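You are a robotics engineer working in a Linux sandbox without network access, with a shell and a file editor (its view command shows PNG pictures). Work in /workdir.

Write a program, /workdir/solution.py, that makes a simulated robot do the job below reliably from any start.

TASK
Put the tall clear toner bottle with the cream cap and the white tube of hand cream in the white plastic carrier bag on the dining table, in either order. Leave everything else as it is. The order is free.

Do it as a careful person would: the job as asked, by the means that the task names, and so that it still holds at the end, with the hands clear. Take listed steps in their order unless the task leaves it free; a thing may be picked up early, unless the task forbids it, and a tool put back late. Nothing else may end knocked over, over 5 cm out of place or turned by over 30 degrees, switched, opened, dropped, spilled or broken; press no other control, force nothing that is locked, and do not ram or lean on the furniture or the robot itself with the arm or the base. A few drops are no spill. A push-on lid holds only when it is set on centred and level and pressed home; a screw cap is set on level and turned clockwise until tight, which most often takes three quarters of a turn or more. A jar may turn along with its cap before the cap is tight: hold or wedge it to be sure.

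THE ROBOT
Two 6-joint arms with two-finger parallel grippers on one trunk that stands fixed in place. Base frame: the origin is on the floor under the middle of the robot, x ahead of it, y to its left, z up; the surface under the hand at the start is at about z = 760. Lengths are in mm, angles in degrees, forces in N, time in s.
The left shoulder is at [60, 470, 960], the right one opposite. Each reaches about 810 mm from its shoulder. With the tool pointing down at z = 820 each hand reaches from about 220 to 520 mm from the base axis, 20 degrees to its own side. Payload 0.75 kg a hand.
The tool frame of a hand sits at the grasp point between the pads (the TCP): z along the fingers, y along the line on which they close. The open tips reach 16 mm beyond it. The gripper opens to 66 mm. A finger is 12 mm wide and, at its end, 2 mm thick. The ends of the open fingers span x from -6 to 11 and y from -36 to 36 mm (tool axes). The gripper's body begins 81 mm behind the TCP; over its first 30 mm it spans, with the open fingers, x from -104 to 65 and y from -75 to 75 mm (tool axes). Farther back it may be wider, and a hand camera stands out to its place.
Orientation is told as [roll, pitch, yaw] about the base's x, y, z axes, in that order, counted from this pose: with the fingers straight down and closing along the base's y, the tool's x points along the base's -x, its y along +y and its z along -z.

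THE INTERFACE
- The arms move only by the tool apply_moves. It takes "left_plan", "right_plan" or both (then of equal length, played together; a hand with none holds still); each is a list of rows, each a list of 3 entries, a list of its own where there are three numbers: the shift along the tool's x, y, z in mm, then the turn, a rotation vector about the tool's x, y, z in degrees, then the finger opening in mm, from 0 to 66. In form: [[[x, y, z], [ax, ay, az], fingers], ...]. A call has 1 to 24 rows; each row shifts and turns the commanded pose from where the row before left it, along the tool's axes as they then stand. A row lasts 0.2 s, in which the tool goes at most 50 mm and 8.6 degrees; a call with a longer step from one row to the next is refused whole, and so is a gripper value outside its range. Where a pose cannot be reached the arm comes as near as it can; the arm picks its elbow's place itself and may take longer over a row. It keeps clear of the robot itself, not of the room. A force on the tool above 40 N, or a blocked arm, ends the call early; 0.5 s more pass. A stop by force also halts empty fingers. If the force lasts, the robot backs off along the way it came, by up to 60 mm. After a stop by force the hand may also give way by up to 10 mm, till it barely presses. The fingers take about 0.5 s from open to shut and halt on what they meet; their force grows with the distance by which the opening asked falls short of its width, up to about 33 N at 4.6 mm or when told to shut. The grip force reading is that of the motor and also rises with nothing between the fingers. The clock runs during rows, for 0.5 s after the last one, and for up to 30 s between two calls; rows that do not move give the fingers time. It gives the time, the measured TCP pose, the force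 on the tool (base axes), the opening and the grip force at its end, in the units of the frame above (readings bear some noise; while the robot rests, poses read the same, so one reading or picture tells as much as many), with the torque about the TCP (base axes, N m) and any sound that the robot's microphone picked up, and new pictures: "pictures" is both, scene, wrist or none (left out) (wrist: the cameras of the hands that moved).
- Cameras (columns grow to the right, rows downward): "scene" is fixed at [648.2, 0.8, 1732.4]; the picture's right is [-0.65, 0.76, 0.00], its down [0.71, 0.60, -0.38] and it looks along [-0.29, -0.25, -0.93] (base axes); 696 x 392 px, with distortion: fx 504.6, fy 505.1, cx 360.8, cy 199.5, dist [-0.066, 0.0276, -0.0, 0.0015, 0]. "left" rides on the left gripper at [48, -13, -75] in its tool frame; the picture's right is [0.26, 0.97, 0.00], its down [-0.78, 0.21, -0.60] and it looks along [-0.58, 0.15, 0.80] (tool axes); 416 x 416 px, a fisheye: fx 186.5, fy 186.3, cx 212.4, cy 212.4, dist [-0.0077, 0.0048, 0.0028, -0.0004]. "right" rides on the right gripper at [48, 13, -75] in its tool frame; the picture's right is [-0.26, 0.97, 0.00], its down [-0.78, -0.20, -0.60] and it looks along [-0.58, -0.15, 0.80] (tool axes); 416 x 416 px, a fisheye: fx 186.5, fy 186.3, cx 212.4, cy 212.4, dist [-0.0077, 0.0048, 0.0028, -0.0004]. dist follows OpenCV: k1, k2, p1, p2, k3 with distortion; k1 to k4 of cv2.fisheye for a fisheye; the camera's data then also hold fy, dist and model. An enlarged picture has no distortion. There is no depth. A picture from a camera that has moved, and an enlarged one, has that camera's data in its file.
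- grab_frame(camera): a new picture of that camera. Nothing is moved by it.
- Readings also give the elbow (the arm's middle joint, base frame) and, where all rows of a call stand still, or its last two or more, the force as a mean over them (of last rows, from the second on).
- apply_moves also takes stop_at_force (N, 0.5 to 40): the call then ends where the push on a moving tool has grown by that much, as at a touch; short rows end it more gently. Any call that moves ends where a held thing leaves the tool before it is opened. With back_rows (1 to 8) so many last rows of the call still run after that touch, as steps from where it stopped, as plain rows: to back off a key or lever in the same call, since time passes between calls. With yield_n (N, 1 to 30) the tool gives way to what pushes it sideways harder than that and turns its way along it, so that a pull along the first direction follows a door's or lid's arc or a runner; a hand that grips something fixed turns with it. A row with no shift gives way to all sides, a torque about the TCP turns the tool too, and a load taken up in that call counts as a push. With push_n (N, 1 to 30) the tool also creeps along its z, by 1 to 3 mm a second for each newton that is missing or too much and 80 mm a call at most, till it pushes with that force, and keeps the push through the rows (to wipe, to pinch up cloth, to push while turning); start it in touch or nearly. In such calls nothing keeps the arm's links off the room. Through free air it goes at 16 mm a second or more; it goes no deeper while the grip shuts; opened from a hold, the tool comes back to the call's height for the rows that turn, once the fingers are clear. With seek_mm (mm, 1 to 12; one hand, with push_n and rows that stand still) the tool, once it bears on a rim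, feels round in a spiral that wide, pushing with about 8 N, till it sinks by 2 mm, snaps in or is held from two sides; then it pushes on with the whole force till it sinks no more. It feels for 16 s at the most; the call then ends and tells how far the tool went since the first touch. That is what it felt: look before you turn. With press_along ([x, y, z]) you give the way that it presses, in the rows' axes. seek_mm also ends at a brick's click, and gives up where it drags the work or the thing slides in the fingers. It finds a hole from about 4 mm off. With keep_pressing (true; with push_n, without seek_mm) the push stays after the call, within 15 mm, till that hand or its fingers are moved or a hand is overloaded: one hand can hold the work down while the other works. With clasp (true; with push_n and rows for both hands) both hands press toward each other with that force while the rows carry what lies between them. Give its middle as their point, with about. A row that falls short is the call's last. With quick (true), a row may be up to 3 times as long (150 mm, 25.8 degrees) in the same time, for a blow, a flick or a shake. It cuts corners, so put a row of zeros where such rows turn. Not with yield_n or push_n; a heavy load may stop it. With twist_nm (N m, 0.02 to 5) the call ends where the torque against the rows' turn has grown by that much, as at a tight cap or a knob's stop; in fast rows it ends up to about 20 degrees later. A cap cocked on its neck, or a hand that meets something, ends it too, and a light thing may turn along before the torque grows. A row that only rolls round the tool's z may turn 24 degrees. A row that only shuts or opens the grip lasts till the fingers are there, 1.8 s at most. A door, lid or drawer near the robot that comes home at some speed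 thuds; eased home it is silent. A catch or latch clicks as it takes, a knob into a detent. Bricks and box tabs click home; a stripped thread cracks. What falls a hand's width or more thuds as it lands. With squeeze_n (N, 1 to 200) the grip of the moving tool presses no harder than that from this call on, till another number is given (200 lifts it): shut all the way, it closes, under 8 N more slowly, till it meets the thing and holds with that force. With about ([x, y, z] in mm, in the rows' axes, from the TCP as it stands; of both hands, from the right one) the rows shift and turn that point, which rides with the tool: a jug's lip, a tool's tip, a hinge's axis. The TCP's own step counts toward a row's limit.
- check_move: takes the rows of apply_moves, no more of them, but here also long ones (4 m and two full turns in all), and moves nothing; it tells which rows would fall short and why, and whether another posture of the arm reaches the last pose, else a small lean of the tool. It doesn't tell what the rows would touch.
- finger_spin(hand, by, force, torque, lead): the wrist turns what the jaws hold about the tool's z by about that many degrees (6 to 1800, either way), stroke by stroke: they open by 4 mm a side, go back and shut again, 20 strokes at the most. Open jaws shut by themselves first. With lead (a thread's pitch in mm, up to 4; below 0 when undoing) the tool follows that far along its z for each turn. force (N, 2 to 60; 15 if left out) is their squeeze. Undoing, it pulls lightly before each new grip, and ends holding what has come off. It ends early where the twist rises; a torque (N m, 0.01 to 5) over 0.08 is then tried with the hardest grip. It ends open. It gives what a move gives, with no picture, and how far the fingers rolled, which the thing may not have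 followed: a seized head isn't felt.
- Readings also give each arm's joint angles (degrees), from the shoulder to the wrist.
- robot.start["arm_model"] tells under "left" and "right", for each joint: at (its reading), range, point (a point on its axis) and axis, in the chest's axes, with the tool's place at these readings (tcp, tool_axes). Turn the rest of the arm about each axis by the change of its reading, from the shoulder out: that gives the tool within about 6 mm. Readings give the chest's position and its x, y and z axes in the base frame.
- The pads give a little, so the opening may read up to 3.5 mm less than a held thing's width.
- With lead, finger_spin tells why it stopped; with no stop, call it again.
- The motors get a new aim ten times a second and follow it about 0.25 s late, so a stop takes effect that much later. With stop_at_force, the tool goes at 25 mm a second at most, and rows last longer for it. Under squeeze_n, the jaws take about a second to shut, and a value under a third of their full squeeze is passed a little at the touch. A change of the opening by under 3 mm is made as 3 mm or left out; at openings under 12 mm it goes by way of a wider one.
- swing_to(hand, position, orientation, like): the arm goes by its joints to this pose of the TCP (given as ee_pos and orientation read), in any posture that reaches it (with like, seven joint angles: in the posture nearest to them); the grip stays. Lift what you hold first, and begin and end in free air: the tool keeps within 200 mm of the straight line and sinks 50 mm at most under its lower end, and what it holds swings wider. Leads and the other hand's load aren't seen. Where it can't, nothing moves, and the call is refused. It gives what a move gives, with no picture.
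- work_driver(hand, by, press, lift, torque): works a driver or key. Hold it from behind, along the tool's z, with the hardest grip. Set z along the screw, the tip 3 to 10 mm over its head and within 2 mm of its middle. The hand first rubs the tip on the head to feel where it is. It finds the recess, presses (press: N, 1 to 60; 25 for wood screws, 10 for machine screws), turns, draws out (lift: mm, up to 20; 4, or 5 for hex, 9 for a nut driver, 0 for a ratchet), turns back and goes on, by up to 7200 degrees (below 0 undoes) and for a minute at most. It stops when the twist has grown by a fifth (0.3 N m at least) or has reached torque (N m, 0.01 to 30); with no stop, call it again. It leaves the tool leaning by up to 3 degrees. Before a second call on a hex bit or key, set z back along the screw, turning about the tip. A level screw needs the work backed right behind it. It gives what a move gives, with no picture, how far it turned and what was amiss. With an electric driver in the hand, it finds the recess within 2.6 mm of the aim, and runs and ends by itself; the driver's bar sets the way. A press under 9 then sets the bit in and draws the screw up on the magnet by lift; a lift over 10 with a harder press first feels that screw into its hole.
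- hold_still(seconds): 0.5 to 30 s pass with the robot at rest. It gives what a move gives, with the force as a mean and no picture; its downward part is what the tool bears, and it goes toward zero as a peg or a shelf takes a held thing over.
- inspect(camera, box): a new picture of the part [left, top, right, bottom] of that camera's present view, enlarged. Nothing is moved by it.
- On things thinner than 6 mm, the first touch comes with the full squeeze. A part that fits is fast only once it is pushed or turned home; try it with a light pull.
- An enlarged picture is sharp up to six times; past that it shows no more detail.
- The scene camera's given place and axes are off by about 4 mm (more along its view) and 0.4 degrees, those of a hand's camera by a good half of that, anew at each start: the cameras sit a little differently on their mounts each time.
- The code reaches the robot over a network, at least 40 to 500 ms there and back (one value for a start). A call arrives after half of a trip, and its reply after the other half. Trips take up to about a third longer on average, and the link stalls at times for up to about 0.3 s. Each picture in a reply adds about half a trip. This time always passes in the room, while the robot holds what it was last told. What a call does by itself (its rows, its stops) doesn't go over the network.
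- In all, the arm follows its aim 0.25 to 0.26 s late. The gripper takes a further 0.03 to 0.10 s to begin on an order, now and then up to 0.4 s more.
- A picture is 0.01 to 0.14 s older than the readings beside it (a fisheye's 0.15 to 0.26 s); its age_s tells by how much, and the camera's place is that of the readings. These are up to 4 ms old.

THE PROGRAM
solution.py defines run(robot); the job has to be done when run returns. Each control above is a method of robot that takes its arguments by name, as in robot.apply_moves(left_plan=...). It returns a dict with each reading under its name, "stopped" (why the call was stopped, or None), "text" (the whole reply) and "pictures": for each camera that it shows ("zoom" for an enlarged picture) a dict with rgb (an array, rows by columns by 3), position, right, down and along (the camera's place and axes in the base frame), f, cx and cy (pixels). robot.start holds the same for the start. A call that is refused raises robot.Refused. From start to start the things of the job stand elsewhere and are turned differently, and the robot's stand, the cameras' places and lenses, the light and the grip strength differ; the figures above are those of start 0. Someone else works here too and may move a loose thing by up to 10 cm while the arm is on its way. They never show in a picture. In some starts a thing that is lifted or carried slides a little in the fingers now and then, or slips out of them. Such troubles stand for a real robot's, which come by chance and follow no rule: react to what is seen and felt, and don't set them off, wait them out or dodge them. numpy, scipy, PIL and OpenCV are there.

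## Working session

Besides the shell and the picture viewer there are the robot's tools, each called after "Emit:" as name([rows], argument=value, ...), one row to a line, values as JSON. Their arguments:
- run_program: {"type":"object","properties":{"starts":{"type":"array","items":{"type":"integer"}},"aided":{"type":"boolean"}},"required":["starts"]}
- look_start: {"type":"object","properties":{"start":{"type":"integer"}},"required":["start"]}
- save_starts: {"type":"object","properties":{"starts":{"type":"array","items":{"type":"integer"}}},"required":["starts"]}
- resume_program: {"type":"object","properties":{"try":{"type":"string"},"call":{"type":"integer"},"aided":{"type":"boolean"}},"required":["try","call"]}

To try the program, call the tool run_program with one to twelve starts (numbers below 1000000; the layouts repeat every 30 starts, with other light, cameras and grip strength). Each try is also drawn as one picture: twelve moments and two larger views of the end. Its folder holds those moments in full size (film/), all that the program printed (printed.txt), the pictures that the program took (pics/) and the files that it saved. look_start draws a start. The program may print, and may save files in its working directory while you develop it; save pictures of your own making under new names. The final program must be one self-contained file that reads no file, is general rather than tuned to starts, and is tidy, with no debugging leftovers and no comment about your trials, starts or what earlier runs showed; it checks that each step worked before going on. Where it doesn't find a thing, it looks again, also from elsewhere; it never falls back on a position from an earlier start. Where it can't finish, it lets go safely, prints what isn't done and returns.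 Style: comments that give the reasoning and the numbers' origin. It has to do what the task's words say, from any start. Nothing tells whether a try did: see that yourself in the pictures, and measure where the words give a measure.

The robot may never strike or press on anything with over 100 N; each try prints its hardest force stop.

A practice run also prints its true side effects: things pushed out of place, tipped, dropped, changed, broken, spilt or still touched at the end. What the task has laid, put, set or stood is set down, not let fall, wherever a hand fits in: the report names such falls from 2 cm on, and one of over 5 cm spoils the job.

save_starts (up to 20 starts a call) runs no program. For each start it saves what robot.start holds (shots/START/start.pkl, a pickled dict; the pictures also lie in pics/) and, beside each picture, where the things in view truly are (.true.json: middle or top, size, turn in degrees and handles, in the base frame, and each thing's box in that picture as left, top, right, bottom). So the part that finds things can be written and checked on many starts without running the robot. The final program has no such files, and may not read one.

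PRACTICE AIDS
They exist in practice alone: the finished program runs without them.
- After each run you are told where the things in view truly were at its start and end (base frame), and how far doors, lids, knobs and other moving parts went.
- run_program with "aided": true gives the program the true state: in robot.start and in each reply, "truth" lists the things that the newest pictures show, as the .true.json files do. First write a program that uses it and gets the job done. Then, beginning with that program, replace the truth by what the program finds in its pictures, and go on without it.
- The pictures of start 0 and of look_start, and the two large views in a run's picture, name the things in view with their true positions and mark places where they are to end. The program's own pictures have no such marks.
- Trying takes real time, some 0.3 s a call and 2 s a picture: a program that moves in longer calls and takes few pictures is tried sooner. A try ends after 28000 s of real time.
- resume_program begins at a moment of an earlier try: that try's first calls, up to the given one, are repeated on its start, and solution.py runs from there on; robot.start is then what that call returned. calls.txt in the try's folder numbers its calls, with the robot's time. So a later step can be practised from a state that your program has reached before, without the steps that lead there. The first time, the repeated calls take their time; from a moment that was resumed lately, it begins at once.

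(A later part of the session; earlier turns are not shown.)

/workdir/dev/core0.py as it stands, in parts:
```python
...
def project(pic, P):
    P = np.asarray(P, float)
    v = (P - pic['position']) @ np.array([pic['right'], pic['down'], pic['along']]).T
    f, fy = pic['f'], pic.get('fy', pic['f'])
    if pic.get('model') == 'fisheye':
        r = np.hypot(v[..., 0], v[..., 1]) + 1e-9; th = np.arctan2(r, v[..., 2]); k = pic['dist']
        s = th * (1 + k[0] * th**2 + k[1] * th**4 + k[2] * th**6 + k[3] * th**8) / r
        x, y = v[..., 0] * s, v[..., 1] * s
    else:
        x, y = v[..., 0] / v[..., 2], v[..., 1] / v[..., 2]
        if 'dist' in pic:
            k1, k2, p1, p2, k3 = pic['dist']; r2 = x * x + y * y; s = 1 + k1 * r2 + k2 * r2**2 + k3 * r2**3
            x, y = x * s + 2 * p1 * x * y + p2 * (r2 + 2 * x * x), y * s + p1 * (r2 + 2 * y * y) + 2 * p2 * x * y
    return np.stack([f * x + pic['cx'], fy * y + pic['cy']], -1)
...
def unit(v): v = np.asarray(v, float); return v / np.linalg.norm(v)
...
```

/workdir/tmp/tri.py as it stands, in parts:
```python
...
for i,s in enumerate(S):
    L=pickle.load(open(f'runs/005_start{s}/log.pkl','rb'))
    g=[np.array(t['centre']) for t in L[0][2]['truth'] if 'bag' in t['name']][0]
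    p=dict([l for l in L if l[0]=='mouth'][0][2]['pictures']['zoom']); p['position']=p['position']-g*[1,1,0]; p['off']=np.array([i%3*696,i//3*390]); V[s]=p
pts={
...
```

View /workdir/tmp/a.png

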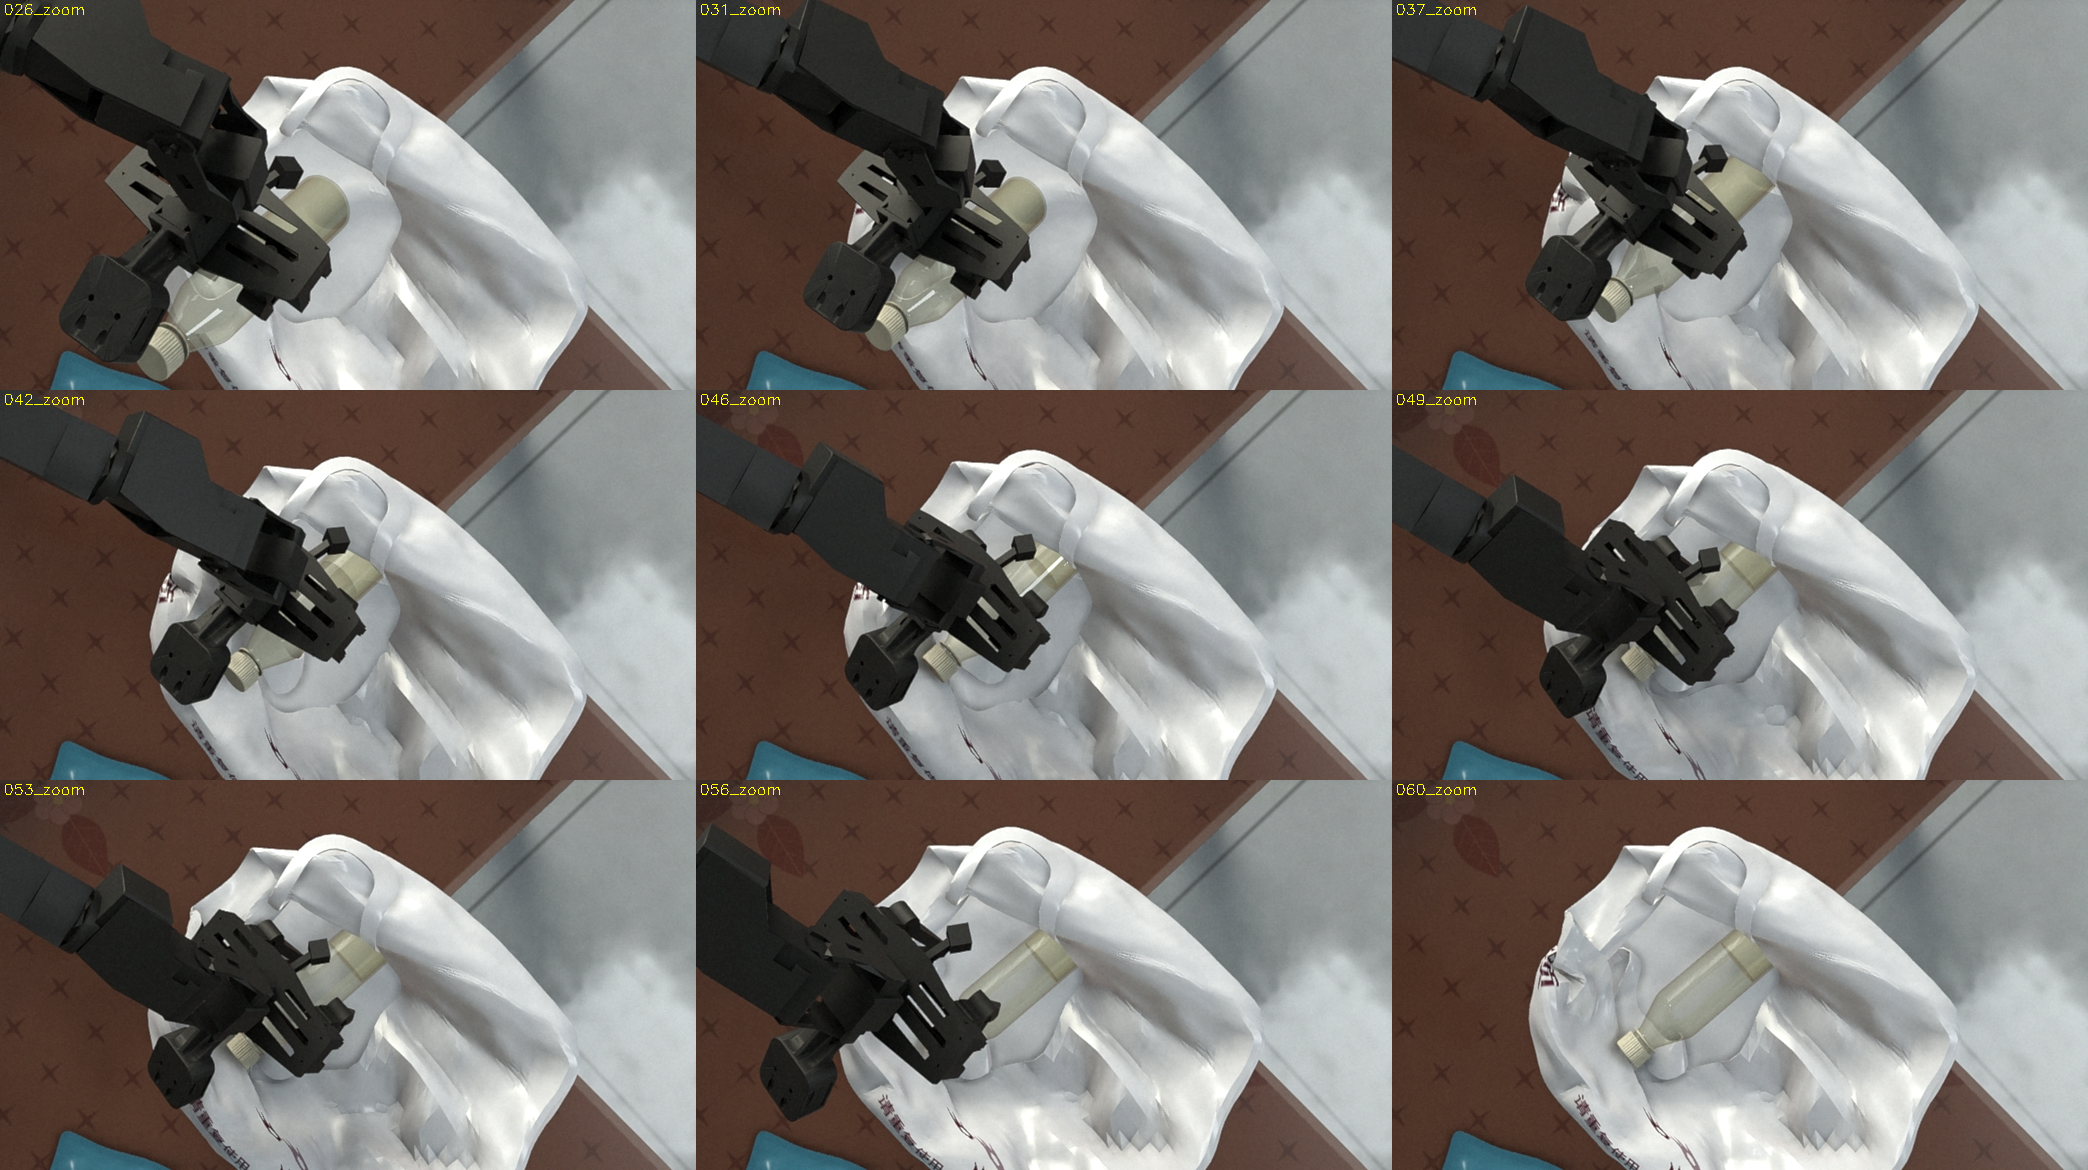

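View /workdir/tmp/b.png

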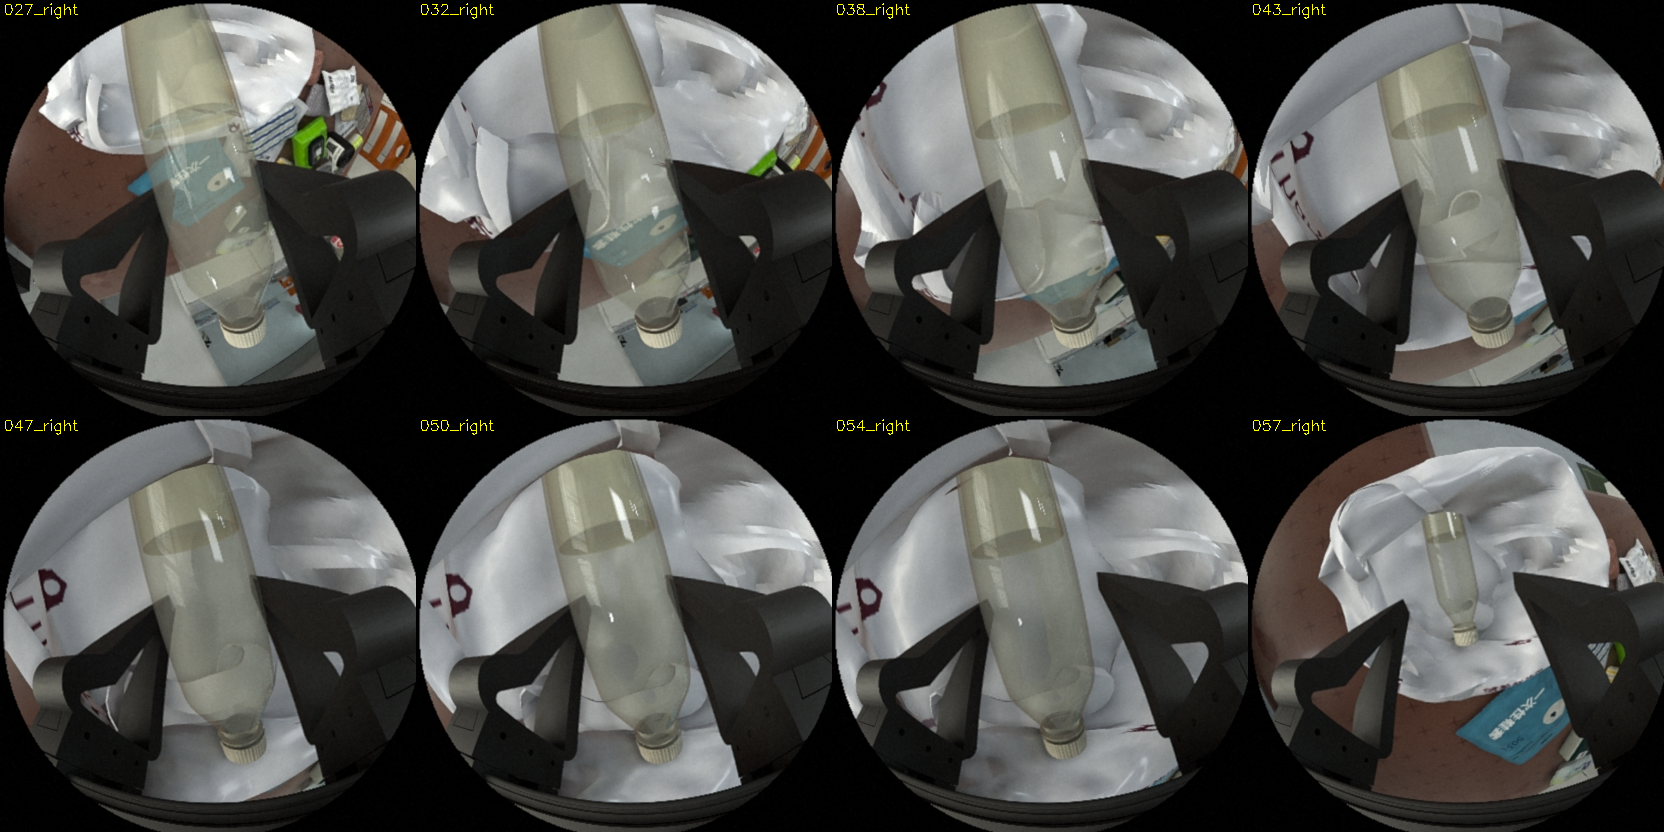

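```bash
cd /workdir; cat > tmp/prof.py <<'E'
import sys; sys.path.insert(0,'dev')
from core0 import *
L=pickle.load(open('runs/006_start5/log.pkl','rb'))
outs=[]
for k,c,span in ((0,[403,-85],60),(1,[403,-85],60),(1,[440,86],60)):
    pic=L[k][2]['pictures']['right']
    d=np.array(c+[0.])-pic['position']; d[2]=0; d=unit(d); l=np.cross(Z,d)
    a,z=np.meshgrid(np.arange(-span,span,.25),np.arange(990,735,-.25))
    u=project(pic,np.array(c+[0.])+a[...,None]*l+z[...,None]*Z).astype(np.float32)
    im=cv2.remap(pic['rgb'][:,:,::-1],u[...,0],u[...,1],cv2.INTER_CUBIC).copy()
    for zz in range(740,990,20): cv2.line(im,(0,(990-zz)*4),(30,(990-zz)*4),(0,255,0),1); cv2.putText(im,str(zz-760),(32,(990-zz)*4),0,.4,(0,255,255))
    for x in range(-span,span,10): cv2.line(im,((x+span)*4,0),((x+span)*4,20),(0,255,0),1)
    outs.append(im)
cv2.imwrite('tmp/a.png',np.hstack(outs))
outs=[]
for s in (24,18,10):
    L=pickle.load(open(f'runs/005_start{s}/log.pkl','rb'))
    pic=L[0][2]['pictures']['scene']
    x,y=np.meshgrid(np.arange(-300,1000,2.),np.arange(800,-900,-2.))
    u=project(pic,np.dstack([x,y,x*0+833])).astype(np.float32)
    im=cv2.convertScaleAbs(cv2.remap(pic['rgb'][:,:,::-1],u[...,0],u[...,1],cv2.INTER_CUBIC),alpha=1.6)
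    for xx in range(-300,1000,100): cv2.line(im,((xx+300)//2,0),((xx+300)//2,850),(0,120,0),1); cv2.putText(im,str(xx),((xx+300)//2,12),0,.4,(0,255,255))
    for yy in range(-900,800,100): cv2.line(im,(0,(800-yy)//2),(650,(800-yy)//2),(0,120,0),1); cv2.putText(im,str(yy),(0,(800-yy)//2),0,.4,(0,255,255))
    outs.append(im)
cv2.imwrite('tmp/b.png',np.hstack(outs))
E
python3 tmp/prof.py
```

```text
(no output)
```

View /workdir/tmp/a.png

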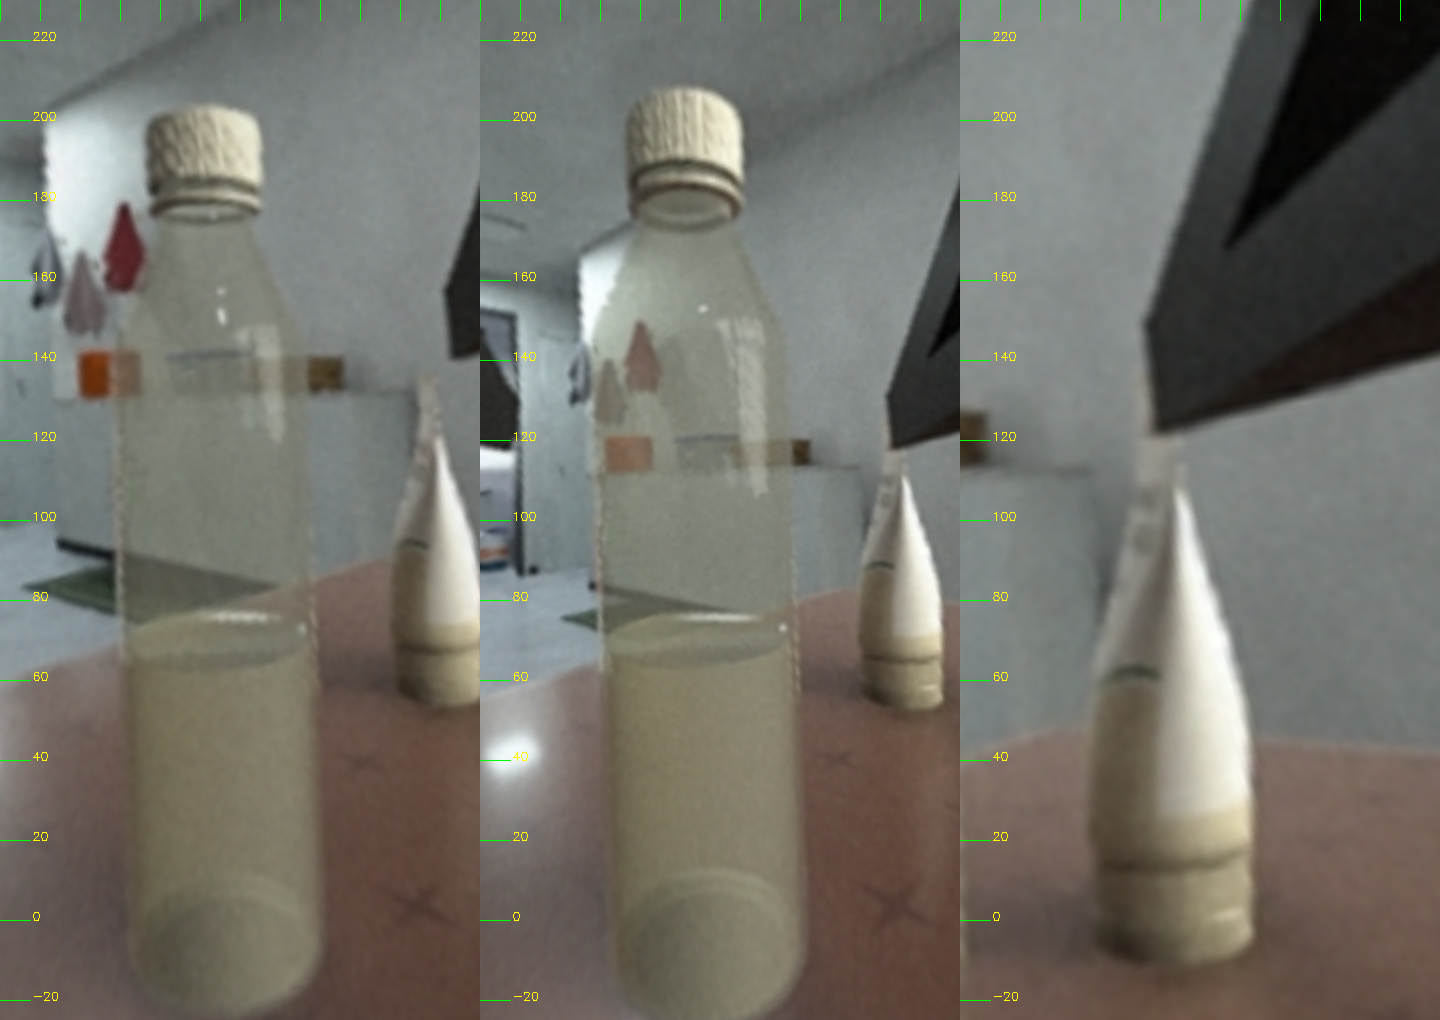

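View /workdir/tmp/b.png

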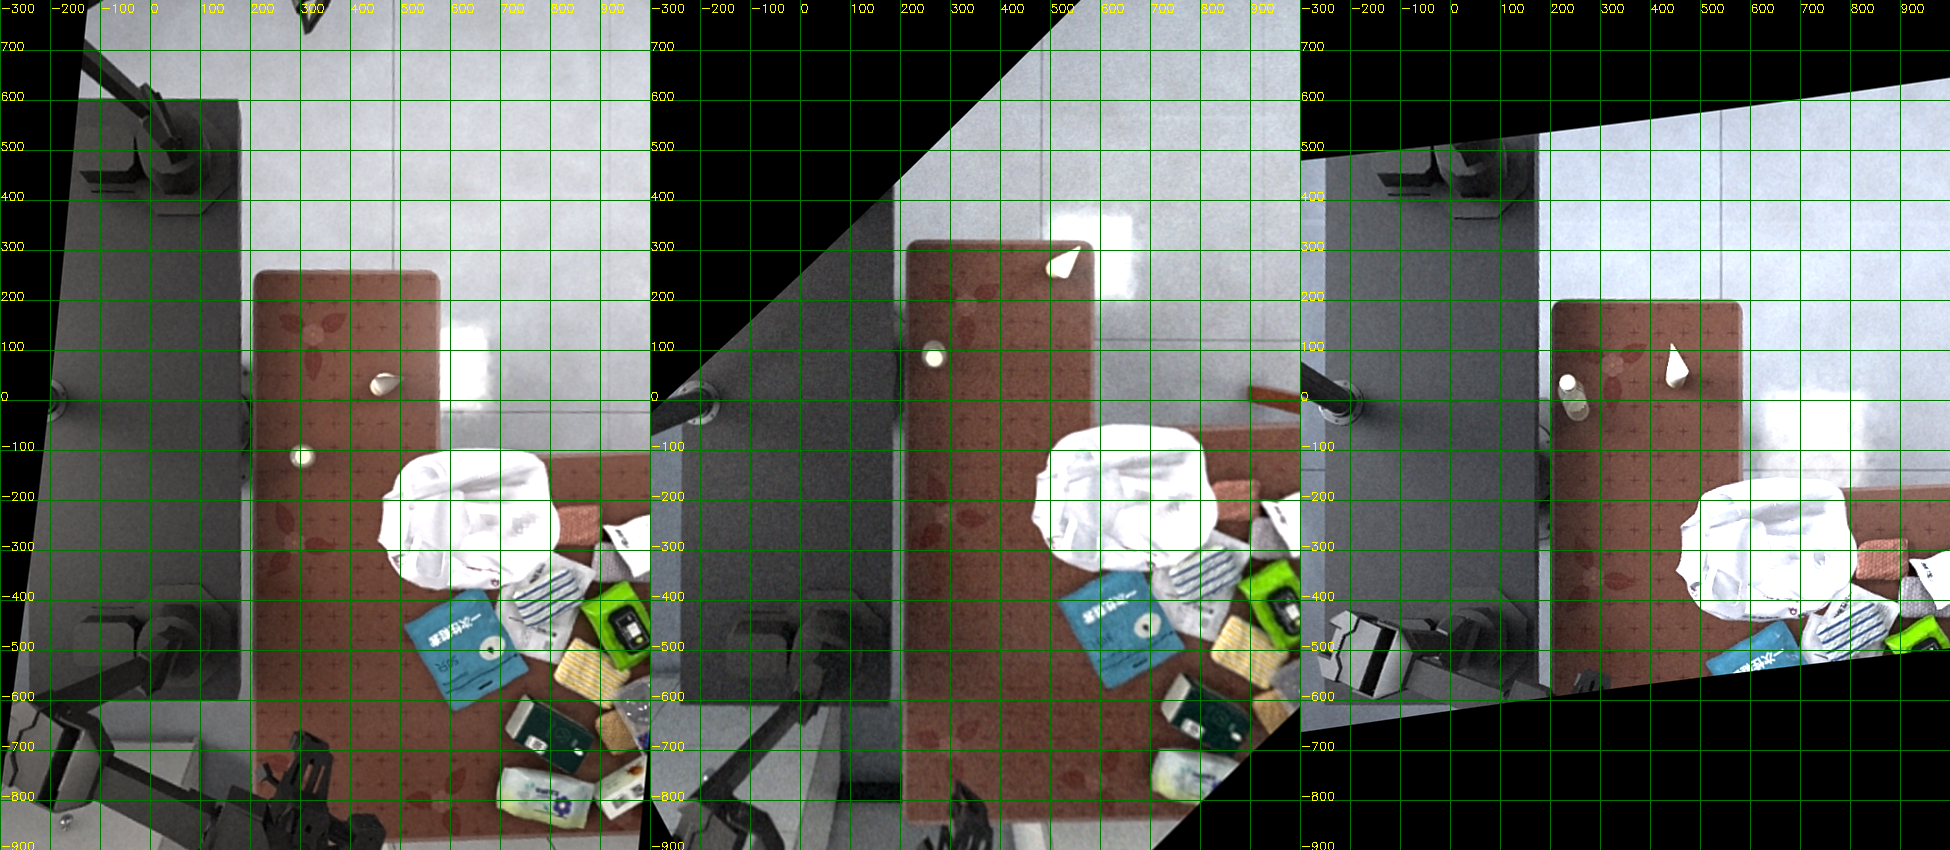

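```bash
cd /workdir; cat > dev/p1_geometry.py <<'E'
"""Put the toner bottle and the tube of hand cream into the carrier bag.

The bag lies slumped on the table, and its mouth is shorter than either thing.  Each thing is
therefore gripped from the side, slid foot first under the rim and laid flat on the bag's floor.
Only the right hand reaches the bag; what it cannot grip is first moved along the table.

Lengths are in mm and angles in degrees; a pose is a 4 x 4 matrix in the base frame.
"""
import cv2
import numpy as np
from scipy.spatial.transform import Rotation

TABLE_Z = 760.0
X, Y, Z = np.eye(3)


# ---------------------------------------------------------------------------------- poses

def shift(*offset):
    pose = np.eye(4)
    pose[:3, 3] = np.hstack(offset)
    return pose


def turn(axis, degrees):
    pose = np.eye(4)
    pose[:3, :3] = cv2.Rodrigues(unit(axis) * np.radians(degrees))[0]
    return pose


def unit(vector):
    return np.asarray(vector, float) / np.linalg.norm(vector)


def inverse(pose):
    return np.linalg.inv(pose)


def carry(pose, points):
    return np.asarray(points) @ pose[:3, :3].T + pose[:3, 3]


def heading(vector):
    return np.degrees(np.arctan2(vector[1], vector[0]))


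def wrap(degrees):
    return (degrees + 180) % 360 - 180


def turn_between(a, b):
    """Rotation vector in degrees that takes pose a to pose b, in the axes of a."""
    return Rotation.from_matrix(a[:3, :3].T @ b[:3, :3]).as_rotvec(degrees=True)


def distance(a, b):
    return np.linalg.norm(a[:3, 3] - b[:3, 3])


def blend(a, b, share):
    """The pose that share of the way from a to b, on a straight line and turning evenly."""
    pose = a.copy()
    pose[:3, :3] = a[:3, :3] @ cv2.Rodrigues(np.radians(turn_between(a, b)) * share)[0]
    pose[:3, 3] += share * (b[:3, 3] - a[:3, 3])
    return pose


def frame(origin, z_axis, x_hint):
    """The pose with this z axis whose x axis comes nearest to x_hint."""
    z_axis = unit(z_axis)
    y_axis = unit(np.cross(z_axis, x_hint))
    pose = shift(origin)
    pose[:3, :3] = np.column_stack([np.cross(y_axis, z_axis), y_axis, z_axis])
    return pose
E
cat > dev/p2_shapes.py <<'E'


# --------------------------------------------------------------------------------- shapes

class Shape:
    """A thing as oval sections (height, half width along x, along y) over its foot's middle."""

    def __init__(self, name, sections, grips, squeeze):
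        self.name, self.grips, self.squeeze = name, grips, squeeze
        self.sections = np.array(sections, float)
        self.length = self.sections[-1, 0]
        self.is_round = np.allclose(self.sections[:, 1], self.sections[:, 2])

    def half_widths(self, heights):
        return [np.interp(heights, self.sections[:, 0], self.sections[:, i]) for i in (1, 2)]

    def rings(self, heights, count):
        """Points of the surface: one ring of count points for each height."""
        heights = np.asarray(heights, float)
        a, b = self.half_widths(heights)
        angles = np.linspace(0, 2 * np.pi, count, endpoint=False)
        return np.dstack([np.outer(a, np.cos(angles)), np.outer(b, np.sin(angles)),
                          np.outer(heights, np.ones(count))])

    def skin(self):
        return self.rings(np.linspace(0, self.length, 9), 8).reshape(-1, 3)


BOTTLE = Shape("toner bottle",
               [(0, 22, 22), (3, 24, 24), (146, 24, 24), (160, 18.5, 18.5), (174, 11.5, 11.5),
                (179, 14, 14), (201, 14, 14)],
               grips=[(75, 120), (60, 125), (45, 130), (30, 138)], squeeze=25)
TUBE = Shape("hand cream tube",
             [(0, 19, 19), (20, 19.5, 19.5), (24, 20, 20), (45, 21, 19), (65, 23.5, 16),
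              (90, 26.5, 11), (115, 29.5, 5.5), (132, 31, 1), (140, 31, 1)],
             grips=[(75, 55), (75, 95), (60, 65), (60, 95), (45, 95), (30, 105)], squeeze=15)


def is_standing(pose):
    return pose[2, 2] > 0.7
E
cat > dev/p4_arm.py <<'E'


# ----------------------------------------------------------------------------------- arms

# Link lengths and joint ranges as robot.start["arm_model"] gives them with all joints at zero.
UPPER_ARM, FOREARM, WRIST_TO_TCP = np.array([59.5, 0, 300]), 300.0, 199.8
JOINT_LOW = np.array([-175, -104, 2, -175, -105, -175])
JOINT_HIGH = np.array([175, 70, 178, 175, 126, 175])
# The wrist reaches 606 mm from the shoulder; plans leave the rest for making up sag.
WRIST_REACH = 585.0
FINGERS_DOWN = turn(Y, 180)
FULL_OPENING = 66.0


class Interrupted(Exception):
    """A step did not work out; the situation has to be looked at afresh."""


class Arm:
    """One arm: its kinematics, and moves that make up for its soft joints."""

    def __init__(self, robot, side):
        self.robot, self.side, self.reply = robot, side, robot.start
        model = robot.start["arm_model"][side]
        self.shoulder = np.add(model["point"][1], robot.start["chest position"])
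        # The left arm counts its three rolling joints the other way round.
        roll = np.sign(model["axis"][0][2])
        self.signs = np.array([roll, 1, 1, roll, 1, roll])
        self.opening = FULL_OPENING
        # Rows continue from the commanded pose, which no reading gives, so it is tracked here.
        self.aim = self.pose

    @property
    def pose(self):
        pose = shift(self.reply[self.side + "_ee_pos"])
        angles = self.reply[self.side + "_orientation"]
        pose[:3, :3] = Rotation.from_euler("xyz", angles, degrees=True).as_matrix()
        return pose @ FINGERS_DOWN

    @property
    def joints(self):
        return np.delete(self.reply[self.side + "_joint angles"], 2) * self.signs

    @property
    def width(self):
        return self.reply[self.side + "_gripper_width"]

    def forward(self, q):
        """The elbow's place and the tool's pose for these joint angles."""
        elbow = shift(self.shoulder) @ turn(Z, q[0]) @ turn(Y, q[1]) @ shift(UPPER_ARM)
        wrist = elbow @ turn(Y, q[2]) @ shift(0, 0, FOREARM) @ turn(Z, q[3]) @ turn(Y, q[4])
        return elbow[:3, 3], wrist @ turn(Z, q[5]) @ shift(0, 0, WRIST_TO_TCP)

    def solve(self, pose, reach=WRIST_REACH):
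        """Joint angles for a tool pose with the forearm rolled the least, or None."""
        wrist = pose[:3, 3] - WRIST_TO_TCP * pose[:3, 2] - self.shoulder
        span, upper = np.linalg.norm(wrist), np.linalg.norm(UPPER_ARM)
        # Nearer than 150 mm the hand would fold against the arm's own foot.
        if span > reach or np.hypot(wrist[0], wrist[1]) < 150:
            return None
        slope = np.degrees(np.arccos(wrist[2] / span))
        at_shoulder = np.degrees(np.arccos((upper**2 + span**2 - FOREARM**2) / (2 * upper * span)))
        at_wrist = np.degrees(np.arccos((FOREARM**2 + span**2 - upper**2) / (2 * FOREARM * span)))
        lean = slope - at_shoulder - heading(UPPER_ARM[[2, 0]])
        hand = (turn(Z, heading(wrist)) @ turn(Y, slope + at_wrist))[:3, :3].T @ pose[:3, :3]
        roll = (heading(hand[:, 2]) + 90) % 180 - 90
        hand = turn(Z, -roll)[:3, :3] @ hand
        pitch = heading(hand[[2, 0], 2])
        q = np.array([heading(wrist), lean, slope + at_wrist - lean, roll, pitch,
                      heading(hand[1, [1, 0]])])
        # 6 degrees from each joint's end leave room for corrections.
        return q if np.all((q > JOINT_LOW + 6) & (q < JOINT_HIGH - 6)) else None

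    def facing(self, point, tilt):
        """The tool at point, tilted from straight down away from the shoulder."""
        away = heading(point - self.shoulder)
        return shift(point) @ turn(Z, away) @ turn(Y, -tilt) @ FINGERS_DOWN

    def send(self, rows, **options):
        self.reply = self.robot.apply_moves(**{self.side + "_plan": rows}, **options)
        if self.reply["stopped"]:
            self.aim = self.pose
            raise Interrupted(f"the {self.side} arm stopped: {self.reply['stopped']}")

    def follow(self, poses, step):
        """Command the tool through these poses, at most step mm and step / 4 degrees a row."""
        rows = []
        for goal in poses:
            start = self.aim
            angle = np.linalg.norm(turn_between(start, goal))
            count = int(max(distance(start, goal) / step, angle / min(step / 4, 8))) + 1
            for i in range(1, count + 1):
                pose = blend(start, goal, i / count)
                rows.append([(inverse(self.aim) @ pose)[:3, 3].tolist(),
                             turn_between(self.aim, pose).tolist(), self.opening])
                self.aim = pose
        for first in range(0, len(rows), 24):
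            self.send(rows[first:first + 24])

    def reach(self, goal, step=15, tolerance=3.0, tries=4):
        """Go straight to a pose, then aim beyond it by what the soft joints fall short."""
        for _ in range(tries):
            now = self.pose
            aim = self.aim.copy()
            aim[:3, :3] = goal[:3, :3] @ now[:3, :3].T @ aim[:3, :3]
            aim[:3, 3] += goal[:3, 3] - now[:3, 3]
            # Sag and friction account for up to 40 mm; more would only press on something.
            aim = blend(goal, aim, min(1.0, 40 / max(distance(goal, aim), 1e-6)))
            while self.solve(aim, reach=602) is None and distance(goal, aim) > 1:
                aim = blend(goal, aim, 0.7)
            self.follow([aim], step)
            if distance(self.pose, goal) < tolerance:
                break

    def set_fingers(self, opening, **options):
        self.opening = opening
        self.send([[[0, 0, 0], [0, 0, 0], opening]] * 3, **options)
E
cat > dev/p5_plan.py <<'E'


# ------------------------------------------------------------------------------- planning

def box_points(x_range, y_range, z_range, spacing=25):
    axes = [np.linspace(a, b, int((b - a) / spacing) + 2) for a, b in (x_range, y_range, z_range)]
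    return np.stack(np.meshgrid(*axes), -1).reshape(-1, 3)


# The open hand in tool axes: tips, finger frames, camera, body and wrist.
HAND = np.vstack([box_points((-6, 11), (-36, 36), (-5, 16)),
                  box_points((-12, 18), (-55, 55), (-40, -25)),
                  box_points((-20, 25), (-75, 75), (-70, -55)),
                  box_points((35, 62), (-26, 26), (-81, -63)),
                  box_points((-45, 65), (-75, 75), (-130, -81)),
                  box_points((-104, -45), (-35, 35), (-160, -81)),
                  box_points((-40, 40), (-40, 40), (-240, -150), 40)])
# The robot's own base plate ends at x = 180 and lies 127 mm under the shoulders.
PLATE_EDGE, PLATE_Z = 180.0, 833.0
BACK_OFF = 90.0


def clearance(points, things, bag):
    """Least distance of the points from the base plate, the bag and the (shape, pose) pairs."""
    gaps = [np.maximum(points[:, 0] - PLATE_EDGE, points[:, 2] - PLATE_Z)]
    if bag is not None:
        local = carry(inverse(bag), points)
        beside = (np.hypot(*(local[:, :2] - BAG_MIDDLE).T / BAG_HALF[:, None]) - 1) * BAG_HALF.min()
        gaps.append(np.maximum(beside, local[:, 2] - BAG_HEIGHT))
    for shape, pose in things:
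        local = carry(inverse(pose), points)
        along = np.clip(local[:, 2], 0, shape.length)
        beside = np.hypot(local[:, 0], local[:, 1]) - shape.half_widths(along)[0]
        gaps.append(np.hypot(np.maximum(beside, 0), local[:, 2] - along) + np.minimum(beside, 0)
                    * (local[:, 2] == along))
    return min(gap.min() for gap in gaps)


def backed(pose, by):
    return pose @ shift(0, 0, -by)


def posture_cost(arm, poses):
    """How awkward these poses in a row are for the arm; infinite where it can't follow them."""
    joints = [arm.solve(pose) for pose in poses]
    if any(q is None for q in joints):
        return np.inf
    joints = np.array(joints)
    roll, pitch = np.abs(joints[:, 3]), np.abs(joints[:, 4])
    # With the wrist almost straight, any turn out of the arm's plane spins the forearm.
    if np.any((pitch < 20) & (roll > 10)) or np.abs(np.diff(joints, axis=0)).max() > 60:
        return np.inf
    return roll.max() / 60


def grip_options(arm, shape, pose, others, bag, least_angle=0):
    """All clear grips on a thing as (cost, tool pose), the best first."""
    options = []
    for angle, height in shape.grips:
        if angle < least_angle:
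            continue
        spot = carry(pose, [0, 0, height])
        if is_standing(pose):
            base, spins = frame(spot, Z, spot - arm.shoulder), range(-120, 121, 15)
        else:
            base, spins = frame(spot, pose[:3, 2], -Z), range(-40, 41, 10)
        for spin in spins:
            tool = base @ turn(Z, spin) @ turn(Y, -angle) @ FINGERS_DOWN @ shift(0, 0, 4)
            # On a lying thing the tips have to stay over the table.
            lowest = carry(tool, HAND)[:, 2].min() - TABLE_Z
            if lowest < -14:
                continue
            tool = shift(0, 0, max(0, 4 - lowest)) @ tool
            # An oval is held well across its short way; across its long way it tends to twist.
            wide, thin = shape.half_widths(height)
            twist = (wide / thin - 1) * (tool[:3, 1] @ pose[:3, 0])**2
            if twist > 0.35:
                continue
            way = [backed(tool, BACK_OFF), backed(tool, BACK_OFF / 2), tool, shift(0, 0, 40) @ tool]
            cost = posture_cost(arm, way)
            if cost == np.inf:
                continue
            gap = min(clearance(carry(stage, HAND), others, bag) for stage in way)
            if gap < 8:
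                continue
            cost += 3 * twist + max(0, 30 - gap) / 12 + (shape.grips[0][0] - angle) / 45
            cost += (abs(spin) / 30 if not is_standing(pose) else 0) + TUNE.get('hcost', 0) * height
            options.append((cost, tool))
    return sorted(options, key=lambda option: option[0])


def route(arm, goal, load, things, bag):
    """Poses on a way to goal that keeps the hand and its load (in tool axes) clear of all."""
    def lifted(pose, by):
        # Higher up the arm reaches less far, so the pose is drawn toward the shoulder.
        pose = shift(0, 0, by) @ pose
        inward = unit((arm.shoulder - pose[:3, 3]) * [1, 1, 0])
        for pull in range(0, 120, 15):
            q = arm.solve(shift(pull * inward) @ pose, reach=600)
            if q is not None:
                return q
        return None

    points = np.vstack([HAND, load])
    start = arm.joints
    end = arm.solve(goal, reach=600)
    best_score, best = -np.inf, None
    for rise_start in (0, 60, 120, 180):
        for rise_end in (0, 60, 120, 180):
            stops = [start] + [lifted(pose, rise) for pose, rise in
                               ((arm.pose, rise_start), (goal, rise_end)) if rise] + [end]
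            if any(q is None for q in stops):
                continue
            # Moving the joints evenly keeps every pose on the way within reach.
            joints = np.vstack([np.linspace(a, b, int(np.abs(b - a).max() / 4) + 2)[1:]
                                for a, b in zip(stops, stops[1:])])
            poses = [arm.forward(q)[1] for q in joints]
            gaps = []
            for pose in poses:
                placed = carry(pose, points)
                gap = min(clearance(placed, things, bag), placed[:, 2].min() - TABLE_Z + 25)
                # The ends of the way may be tight; elsewhere 50 mm cover the arm's sag.
                spare = min(distance(pose, poses[0]), distance(pose, goal)) / 3
                gaps.append(gap - min(50, spare))
            score = min(min(gaps), 0) - (rise_start + rise_end) / 100
            if score > best_score:
                best_score, best = score, poses
    if best is None:
        raise Interrupted(f"the {arm.side} arm has no way to its next pose")
    return best
E
cat > dev/p6_bag.py <<'E'


# -------------------------------------------------------------------------------- the bag

BAG_MIDDLE, BAG_HALF, BAG_HEIGHT = np.array([-5.0, 8.0]), np.array([190.0, 160.0]), 95.0
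TUNE = {}
E
cat > tmp/t1.py <<'E'
exec(''.join(open(f'dev/{n}.py').read() for n in ('p1_geometry','p2_shapes','p4_arm','p5_plan','p6_bag')))
import pickle, json, time
np.set_printoptions(precision=0,suppress=True)
class R: pass
for s in range(30):
    r=R(); r.start=pickle.load(open(f'shots/{s}/start.pkl','rb'))
    th={}
    for c in ['scene','left','right']:
        for t in json.load(open(f'shots/{s}/pics/000_{c}.true.json'))['things']: th[t['name']]=t
    arms={h:Arm(r,h) for h in ('left','right')}
    for a in arms.values():
        q=a.solve(a.pose); assert np.abs(q-a.joints).max()<1,(q,a.joints); assert distance(a.forward(q)[1],a.pose)<.01
    P={sh:shift(th[sh.name]['centre'][:2],760)@turn(Z,th[sh.name]['yaw']) for sh in (BOTTLE,TUBE)}
    bag=shift(th['plastic carrier bag']['centre'][:2],760)
    out=f'{s:2d} '
    t=time.time()
    for sh in P:
        for h,la in (('right',60),('left',0)):
            o=grip_options(arms[h],sh,P[sh],[(k,v) for k,v in P.items() if k is not sh],bag,la)
            if o:
                c,T=o[0]; out+=f'| {sh.name[0]}{h[0]} c{c:.1f} th{np.degrees(np.arccos(-T[2,2])):.0f} h{T[2,3]-760:3.0f} r{arms[h].solve(T)[3]:3.0f} tw{np.degrees(np.arcsin(abs(T[:3,1]@P[sh][:3,0]))):2.0f} '
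            else: out+=f'| {sh.name[0]}{h[0]} -                          '
    print(out,round(time.time()-t,1))
E
python3 tmp/t1.py
```

```text
 0 | tr c1.4 th60 h123 r-61 tw89 | tl c0.0 th75 h119 r  0 tw58 | hr c1.8 th75 h 54 r  0 tw64 | hl -                           0.1
 1 | tr c0.3 th60 h123 r -0 tw87 | tl c0.3 th60 h123 r  0 tw28 | hr -                          | hl c1.4 th75 h 54 r-65 tw40  0.1
 2 | tr c0.3 th60 h123 r  0 tw40 | tl c0.3 th60 h123 r  0 tw83 | hr -                          | hl c0.8 th60 h 63 r  0 tw37  0.1
 3 | tr c0.2 th75 h119 r  0 tw 4 | tl c1.4 th60 h123 r 62 tw43 | hr c4.1 th60 h 93 r-82 tw18 | hl c1.1 th75 h 54 r-63 tw13  0.1
 4 | tr c1.8 th60 h123 r -0 tw46 | tl c1.8 th45 h127 r  0 tw41 | hr c0.3 th75 h 54 r  0 tw36 | hl c0.6 th75 h 54 r  0 tw44  0.1
 5 | tr c0.0 th75 h119 r  0 tw 6 | tl c0.7 th75 h119 r-39 tw83 | hr c2.1 th60 h 63 r-83 tw28 | hl c1.2 th75 h 54 r 27 tw66  0.1
 6 | tr c0.5 th60 h123 r  0 tw12 | tl c0.7 th45 h127 r  0 tw34 | hr c1.4 th75 h 94 r-83 tw 4 | hl c1.1 th75 h 54 r 37 tw44  0.1
 7 | tr c1.5 th60 h123 r-61 tw82 | tl c0.3 th60 h123 r  0 tw28 | hr c0.5 th60 h 93 r  0 tw11 | hl c1.4 th75 h 94 r-83 tw 6  0.1
 8 | tr c0.9 th75 h119 r 39 tw 6 | tl c0.2 th75 h119 r  0 tw78 | hr c1.3 th75 h 54 r-28 tw75 | hl c1.4 th30 h102 r 27 tw 1  0.1
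 9 | tr c0.0 th75 h119 r  0 tw16 | tl c1.2 th30 h135 r 14 tw76 | hr -                          | hl c0.6 th60 h 63 r  0 tw27  0.1
10 | tr c0.5 th60 h123 r  0 tw 2 | tl c0.5 th60 h123 r  0 tw44 | hr c0.9 th75 h 54 r  0 tw68 | hl c0.2 th75 h 54 r  0 tw14  0.1
11 | tr c0.5 th60 h123 r  0 tw14 | tl c0.7 th45 h127 r  0 tw32 | hr -                          | hl c0.7 th45 h 92 r  0 tw 1  0.1
12 | tr c0.0 th75 h119 r  0 tw55 | tl c0.2 th75 h119 r  0 tw53 | hr -                          | hl c0.4 th75 h 54 r  0 tw42  0.1
13 | tr c0.0 th75 h119 r  0 tw46 | tl c0.6 th75 h119 r-32 tw52 | hr -                          | hl c0.7 th75 h 54 r  0 tw64  0.1
14 | tr c0.0 th75 h119 r  0 tw38 | tl c1.6 th30 h135 r 31 tw 7 | hr -                          | hl c1.3 th75 h 54 r 27 tw69  0.1
15 | tr c1.7 th60 h123 r-68 tw84 | tl c1.5 th45 h127 r 43 tw68 | hr c2.8 th60 h 63 r 67 tw15 | hl c1.8 th75 h 54 r-64 tw73  0.1
16 | tr c0.0 th75 h119 r  0 tw45 | tl c0.0 th75 h119 r  0 tw62 | hr -                          | hl c0.5 th75 h 54 r 29 tw 3  0.1
17 | tr c0.5 th60 h123 r  0 tw23 | tl c0.5 th60 h123 r  0 tw14 | hr c0.3 th75 h 54 r  0 tw38 | hl c0.5 th75 h 54 r  0 tw53  0.1
18 | tr c0.3 th60 h123 r  0 tw83 | tl c0.5 th60 h123 r  0 tw49 | hr -                          | hl c1.0 th75 h 54 r  0 tw89  0.1
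19 | tr c0.3 th60 h123 r  0 tw80 | tl c0.3 th60 h123 r  0 tw38 | hr -                          | hl c0.1 th75 h 54 r  0 tw21  0.1
20 | tr -                          | tl c0.7 th45 h127 r  0 tw 4 | hr -                          | hl c1.7 th60 h 63 r-55 tw33  0.1
21 | tr c0.1 th75 h119 r  0 tw83 | tl c1.1 th60 h123 r 48 tw89 | hr -                          | hl c1.6 th75 h 54 r-71 tw44  0.1
22 | tr c0.0 th75 h119 r  0 tw 6 | tl c0.0 th75 h119 r  0 tw82 | hr -                          | hl c1.2 th75 h 54 r 63 tw24  0.1
23 | tr c0.0 th75 h119 r  0 tw63 | tl c0.0 th75 h119 r  0 tw43 | hr c0.5 th75 h 54 r  0 tw51 | hl c1.9 th30 h102 r-11 tw17  0.1
24 | tr c0.3 th60 h123 r  0 tw30 | tl c0.3 th60 h123 r  0 tw88 | hr c1.5 th75 h 94 r 87 tw 5 | hl c0.4 th75 h 54 r  0 tw47  0.1
25 | tr c0.5 th60 h123 r  0 tw72 | tl c0.5 th60 h123 r  0 tw60 | hr c1.6 th75 h 94 r 82 tw10 | hl c1.5 th30 h102 r 28 tw 2  0.1
26 | tr c0.5 th60 h123 r  0 tw21 | tl c0.5 th60 h123 r  0 tw21 | hr c1.2 th75 h 54 r  0 tw32 | hl c0.5 th75 h 54 r  0 tw54  0.1
27 | tr c0.1 th75 h119 r  0 tw83 | tl c1.0 th30 h135 r -0 tw30 | hr -                          | hl c1.1 th60 h 93 r  0 tw18  0.1
28 | tr c0.3 th60 h123 r  0 tw 6 | tl c0.3 th60 h123 r  0 tw48 | hr c2.5 th75 h 54 r-43 tw35 | hl c1.3 th60 h 63 r-55 tw11  0.1
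29 | tr c0.3 th60 h123 r  0 tw82 | tl c0.3 th60 h123 r  0 tw36 | hr -                          | hl c0.4 th75 h 54 r  0 tw45  0.1
```

```bash
cd /workdir; cat > dev/p6_bag.py <<'E'


# -------------------------------------------------------------------------------- the bag

BAG_MIDDLE, BAG_HALF, BAG_HEIGHT = np.array([-5.0, 8.0]), np.array([190.0, 160.0]), 95.0
TUNE = {}
# A lane: a point in the mouth and the heading in which the foot is slid in.
LANES = {BOTTLE: ((-42, 0), 100), TUBE: ((-85, 0), 100)}
# Stations on a lane: how far along it the foot is, how high, and the thing's slant.
STATIONS = {BOTTLE: [(15, 150, 40), (25, 44, 40), (70, 38, 30), (110, 34, 22), (135, 31, 14), (135, 27, 1)],
            TUBE: [(15, 140, 35), (25, 40, 35), (55, 32, 25), (80, 28, 15), (85, 23, 4)]}


def laying_poses(arm, shape, held, bag):
    """Tool poses that slide a thing, held at that pose in tool axes, into the bag."""
    point, way = LANES[shape]
    lane = bag @ shift(point, 0) @ turn(Z, way)
    ahead, side = lane[:3, 0], lane[:3, 1] * np.sign(lane[:3, 1] @ (lane[:3, 3] - arm.shoulder))
    in_tool = frame(held[:3, 3], held[:3, 2], Z)
    # The hand stays as upright as its reach allows, so that the fingers keep off the rim.
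    for lean in np.radians(range(0, 46, 3)):
        fingers = side * np.sin(lean) - Z * np.cos(lean)
        poses = [frame(carry(lane, [along, 0, height]),
                       Z * np.sin(np.radians(slant)) - ahead * np.cos(np.radians(slant)), fingers)
                 @ inverse(in_tool) for along, height, slant in STATIONS[shape]]
        if posture_cost(arm, poses) < np.inf:
            return poses
    return None
E
cat > dev/x_exp.py <<'E'
import pickle
np.set_printoptions(precision=1, suppress=True, linewidth=160)
import sys; 
def tpose(T, sh):
    t = T[sh.name]
    if sh is BOTTLE and 'toner bottle cap' in T:
        a = unit(np.array(T['toner bottle cap']['centre']) - t['centre']); return frame(np.array(t['centre']) - 99 * a, a, X if abs(a[0]) < .9 else Y)
    return shift(np.array(t['centre']) - sh.length / 2 * Z) @ turn(Z, t['yaw'])
class Exp:
    def __init__(s, robot):
        s.robot = robot; s.arms = {h: Arm(robot, h) for h in ('left', 'right')}; s.log = []; s.T = {}
        s.pic = s.snap('scene', 'scene')['pictures']['scene']
        s.bag = shift(s.T['plastic carrier bag']['centre'][:2], 760)
    def snap(s, cam, tag, box=None):
        r = s.robot.grab_frame(camera=cam) if box is None else s.robot.inspect(camera=cam, box=box)
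        s.T.update({t['name']: t for t in r['truth']})
        s.log.append((tag, cam, r, {h: a.pose for h, a in s.arms.items()})); pickle.dump(s.log, open('log.pkl', 'wb'))
        return r
    def show(s, tag, arm):
        s.T.update({t['name']: t for t in arm.reply['truth']})
        g = s.T['plastic carrier bag']; o = s.bag[:3, 3] * [1, 1, 0]
        print(tag, 't', arm.reply['t'], 'w', arm.width, 'bag', np.array(g['centre']) - o, g['top_z'], *[f"| {n[:4]} {np.array(s.T[n]['centre']) - o} tilt {s.T[n]['tilt']} yaw {s.T[n]['yaw']}" for n in ('toner bottle', 'hand cream tube')], 'off', (arm.aim - arm.pose)[:3, 3])
    def zoom(s, tag):
        c = s.bag[:3, 3] + [-30, 0, 45]
        v = (np.array([c + [a * 160, b * 150, e * 45] for a in (-1, 1) for b in (-1, 1) for e in (-1, 1)]) - s.pic['position']) @ np.array([s.pic['right'], s.pic['down'], s.pic['along']]).T
        u = v[:, :2] / v[:, 2:] * s.pic['f'] + [s.pic['cx'], s.pic['cy']]
        lo = np.clip(u.min(0), 0, [686, 382]); hi = np.clip(u.max(0), 10, [696, 392])
        s.snap('scene', tag, [int(lo[0]), int(lo[1]), int(hi[0]), int(hi[1])])
    def park(s, arm, things):
        goal = arm.facing(np.array([300, np.sign(arm.shoulder[1]) * 560, 1100]), 0)
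        arm.follow(route(arm, goal, np.zeros((0, 3)), things, s.bag), 45)
    def do(s, sh, others):
        arm = s.arms['right']; P = tpose(s.T, sh)
        oth = [(o, tpose(s.T, o)) for o in others]
        cost, tool = grip_options(arm, sh, P, oth, s.bag, 60)[0]
        print(sh.name, 'cost', cost, 'th', np.degrees(np.arccos(-tool[2, 2])), tool[:3, 3], 'tw', np.degrees(np.arcsin(abs(tool[:3, 1] @ P[:3, 0]))), arm.solve(tool))
        arm.set_fingers(66)
        arm.follow(route(arm, backed(tool, 90), np.zeros((0, 3)), oth + [(sh, P)], s.bag), 40)
        for b in (90, 45, 0):
            arm.reach(backed(tool, b)); s.snap('right', f'{sh.name} back {b}'); s.show(f'back {b} {(arm.pose - backed(tool, b))[:3, 3]}', arm)
        arm.set_fingers(0, squeeze_n=sh.squeeze); s.show('closed', arm)
        P = tpose(s.T, sh)
        held = inverse(arm.pose) @ P
        arm.reach(shift(0, 0, 40) @ tool, tolerance=15); s.snap('right', f'{sh.name} held'); s.show('lifted', arm)
        way = laying_poses(arm, sh, held, s.bag)
        print('lean', np.degrees(np.arccos(-way[-1][2, 2])), arm.solve(way[0]), arm.solve(way[-1]))
        arm.follow(route(arm, way[0], carry(held, sh.skin()), oth, s.bag), 30); s.show('over', arm)
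        for p in way:
            arm.reach(p, tolerance=5, tries=3); s.show(f'station {(arm.pose - p)[:3, 3]}', arm)
        s.snap('right', f'{sh.name} laid')
        arm.set_fingers(arm.width + 14); s.show('open', arm)
        arm.reach(backed(way[-1], 60), tolerance=10, tries=2); s.show('out', arm)
        arm.reach(backed(way[-1], 140), tolerance=20, tries=1); s.show('out', arm)
        s.snap('right', f'{sh.name} after')
        s.park(arm, oth); s.zoom('after'); s.show('parked', arm)
E
cat > dev/mk.sh <<'E'
#!/bin/bash
cd /workdir/dev; cat p1_geometry.py p2_shapes.py p4_arm.py p5_plan.py p6_bag.py x_exp.py - > ../solution.py
E
chmod +x dev/mk.sh; dev/mk.sh <<'E'
def run(robot):
    e = Exp(robot)
    for a in e.arms.values(): e.park(a, [(sh, tpose(e.T, sh)) for sh in (BOTTLE, TUBE) if sh.name in e.T])
    e.snap('scene', 'scene')
    e.do(TUBE, [BOTTLE]); e.do(BOTTLE, [])
E
```

```text
(no output)
```

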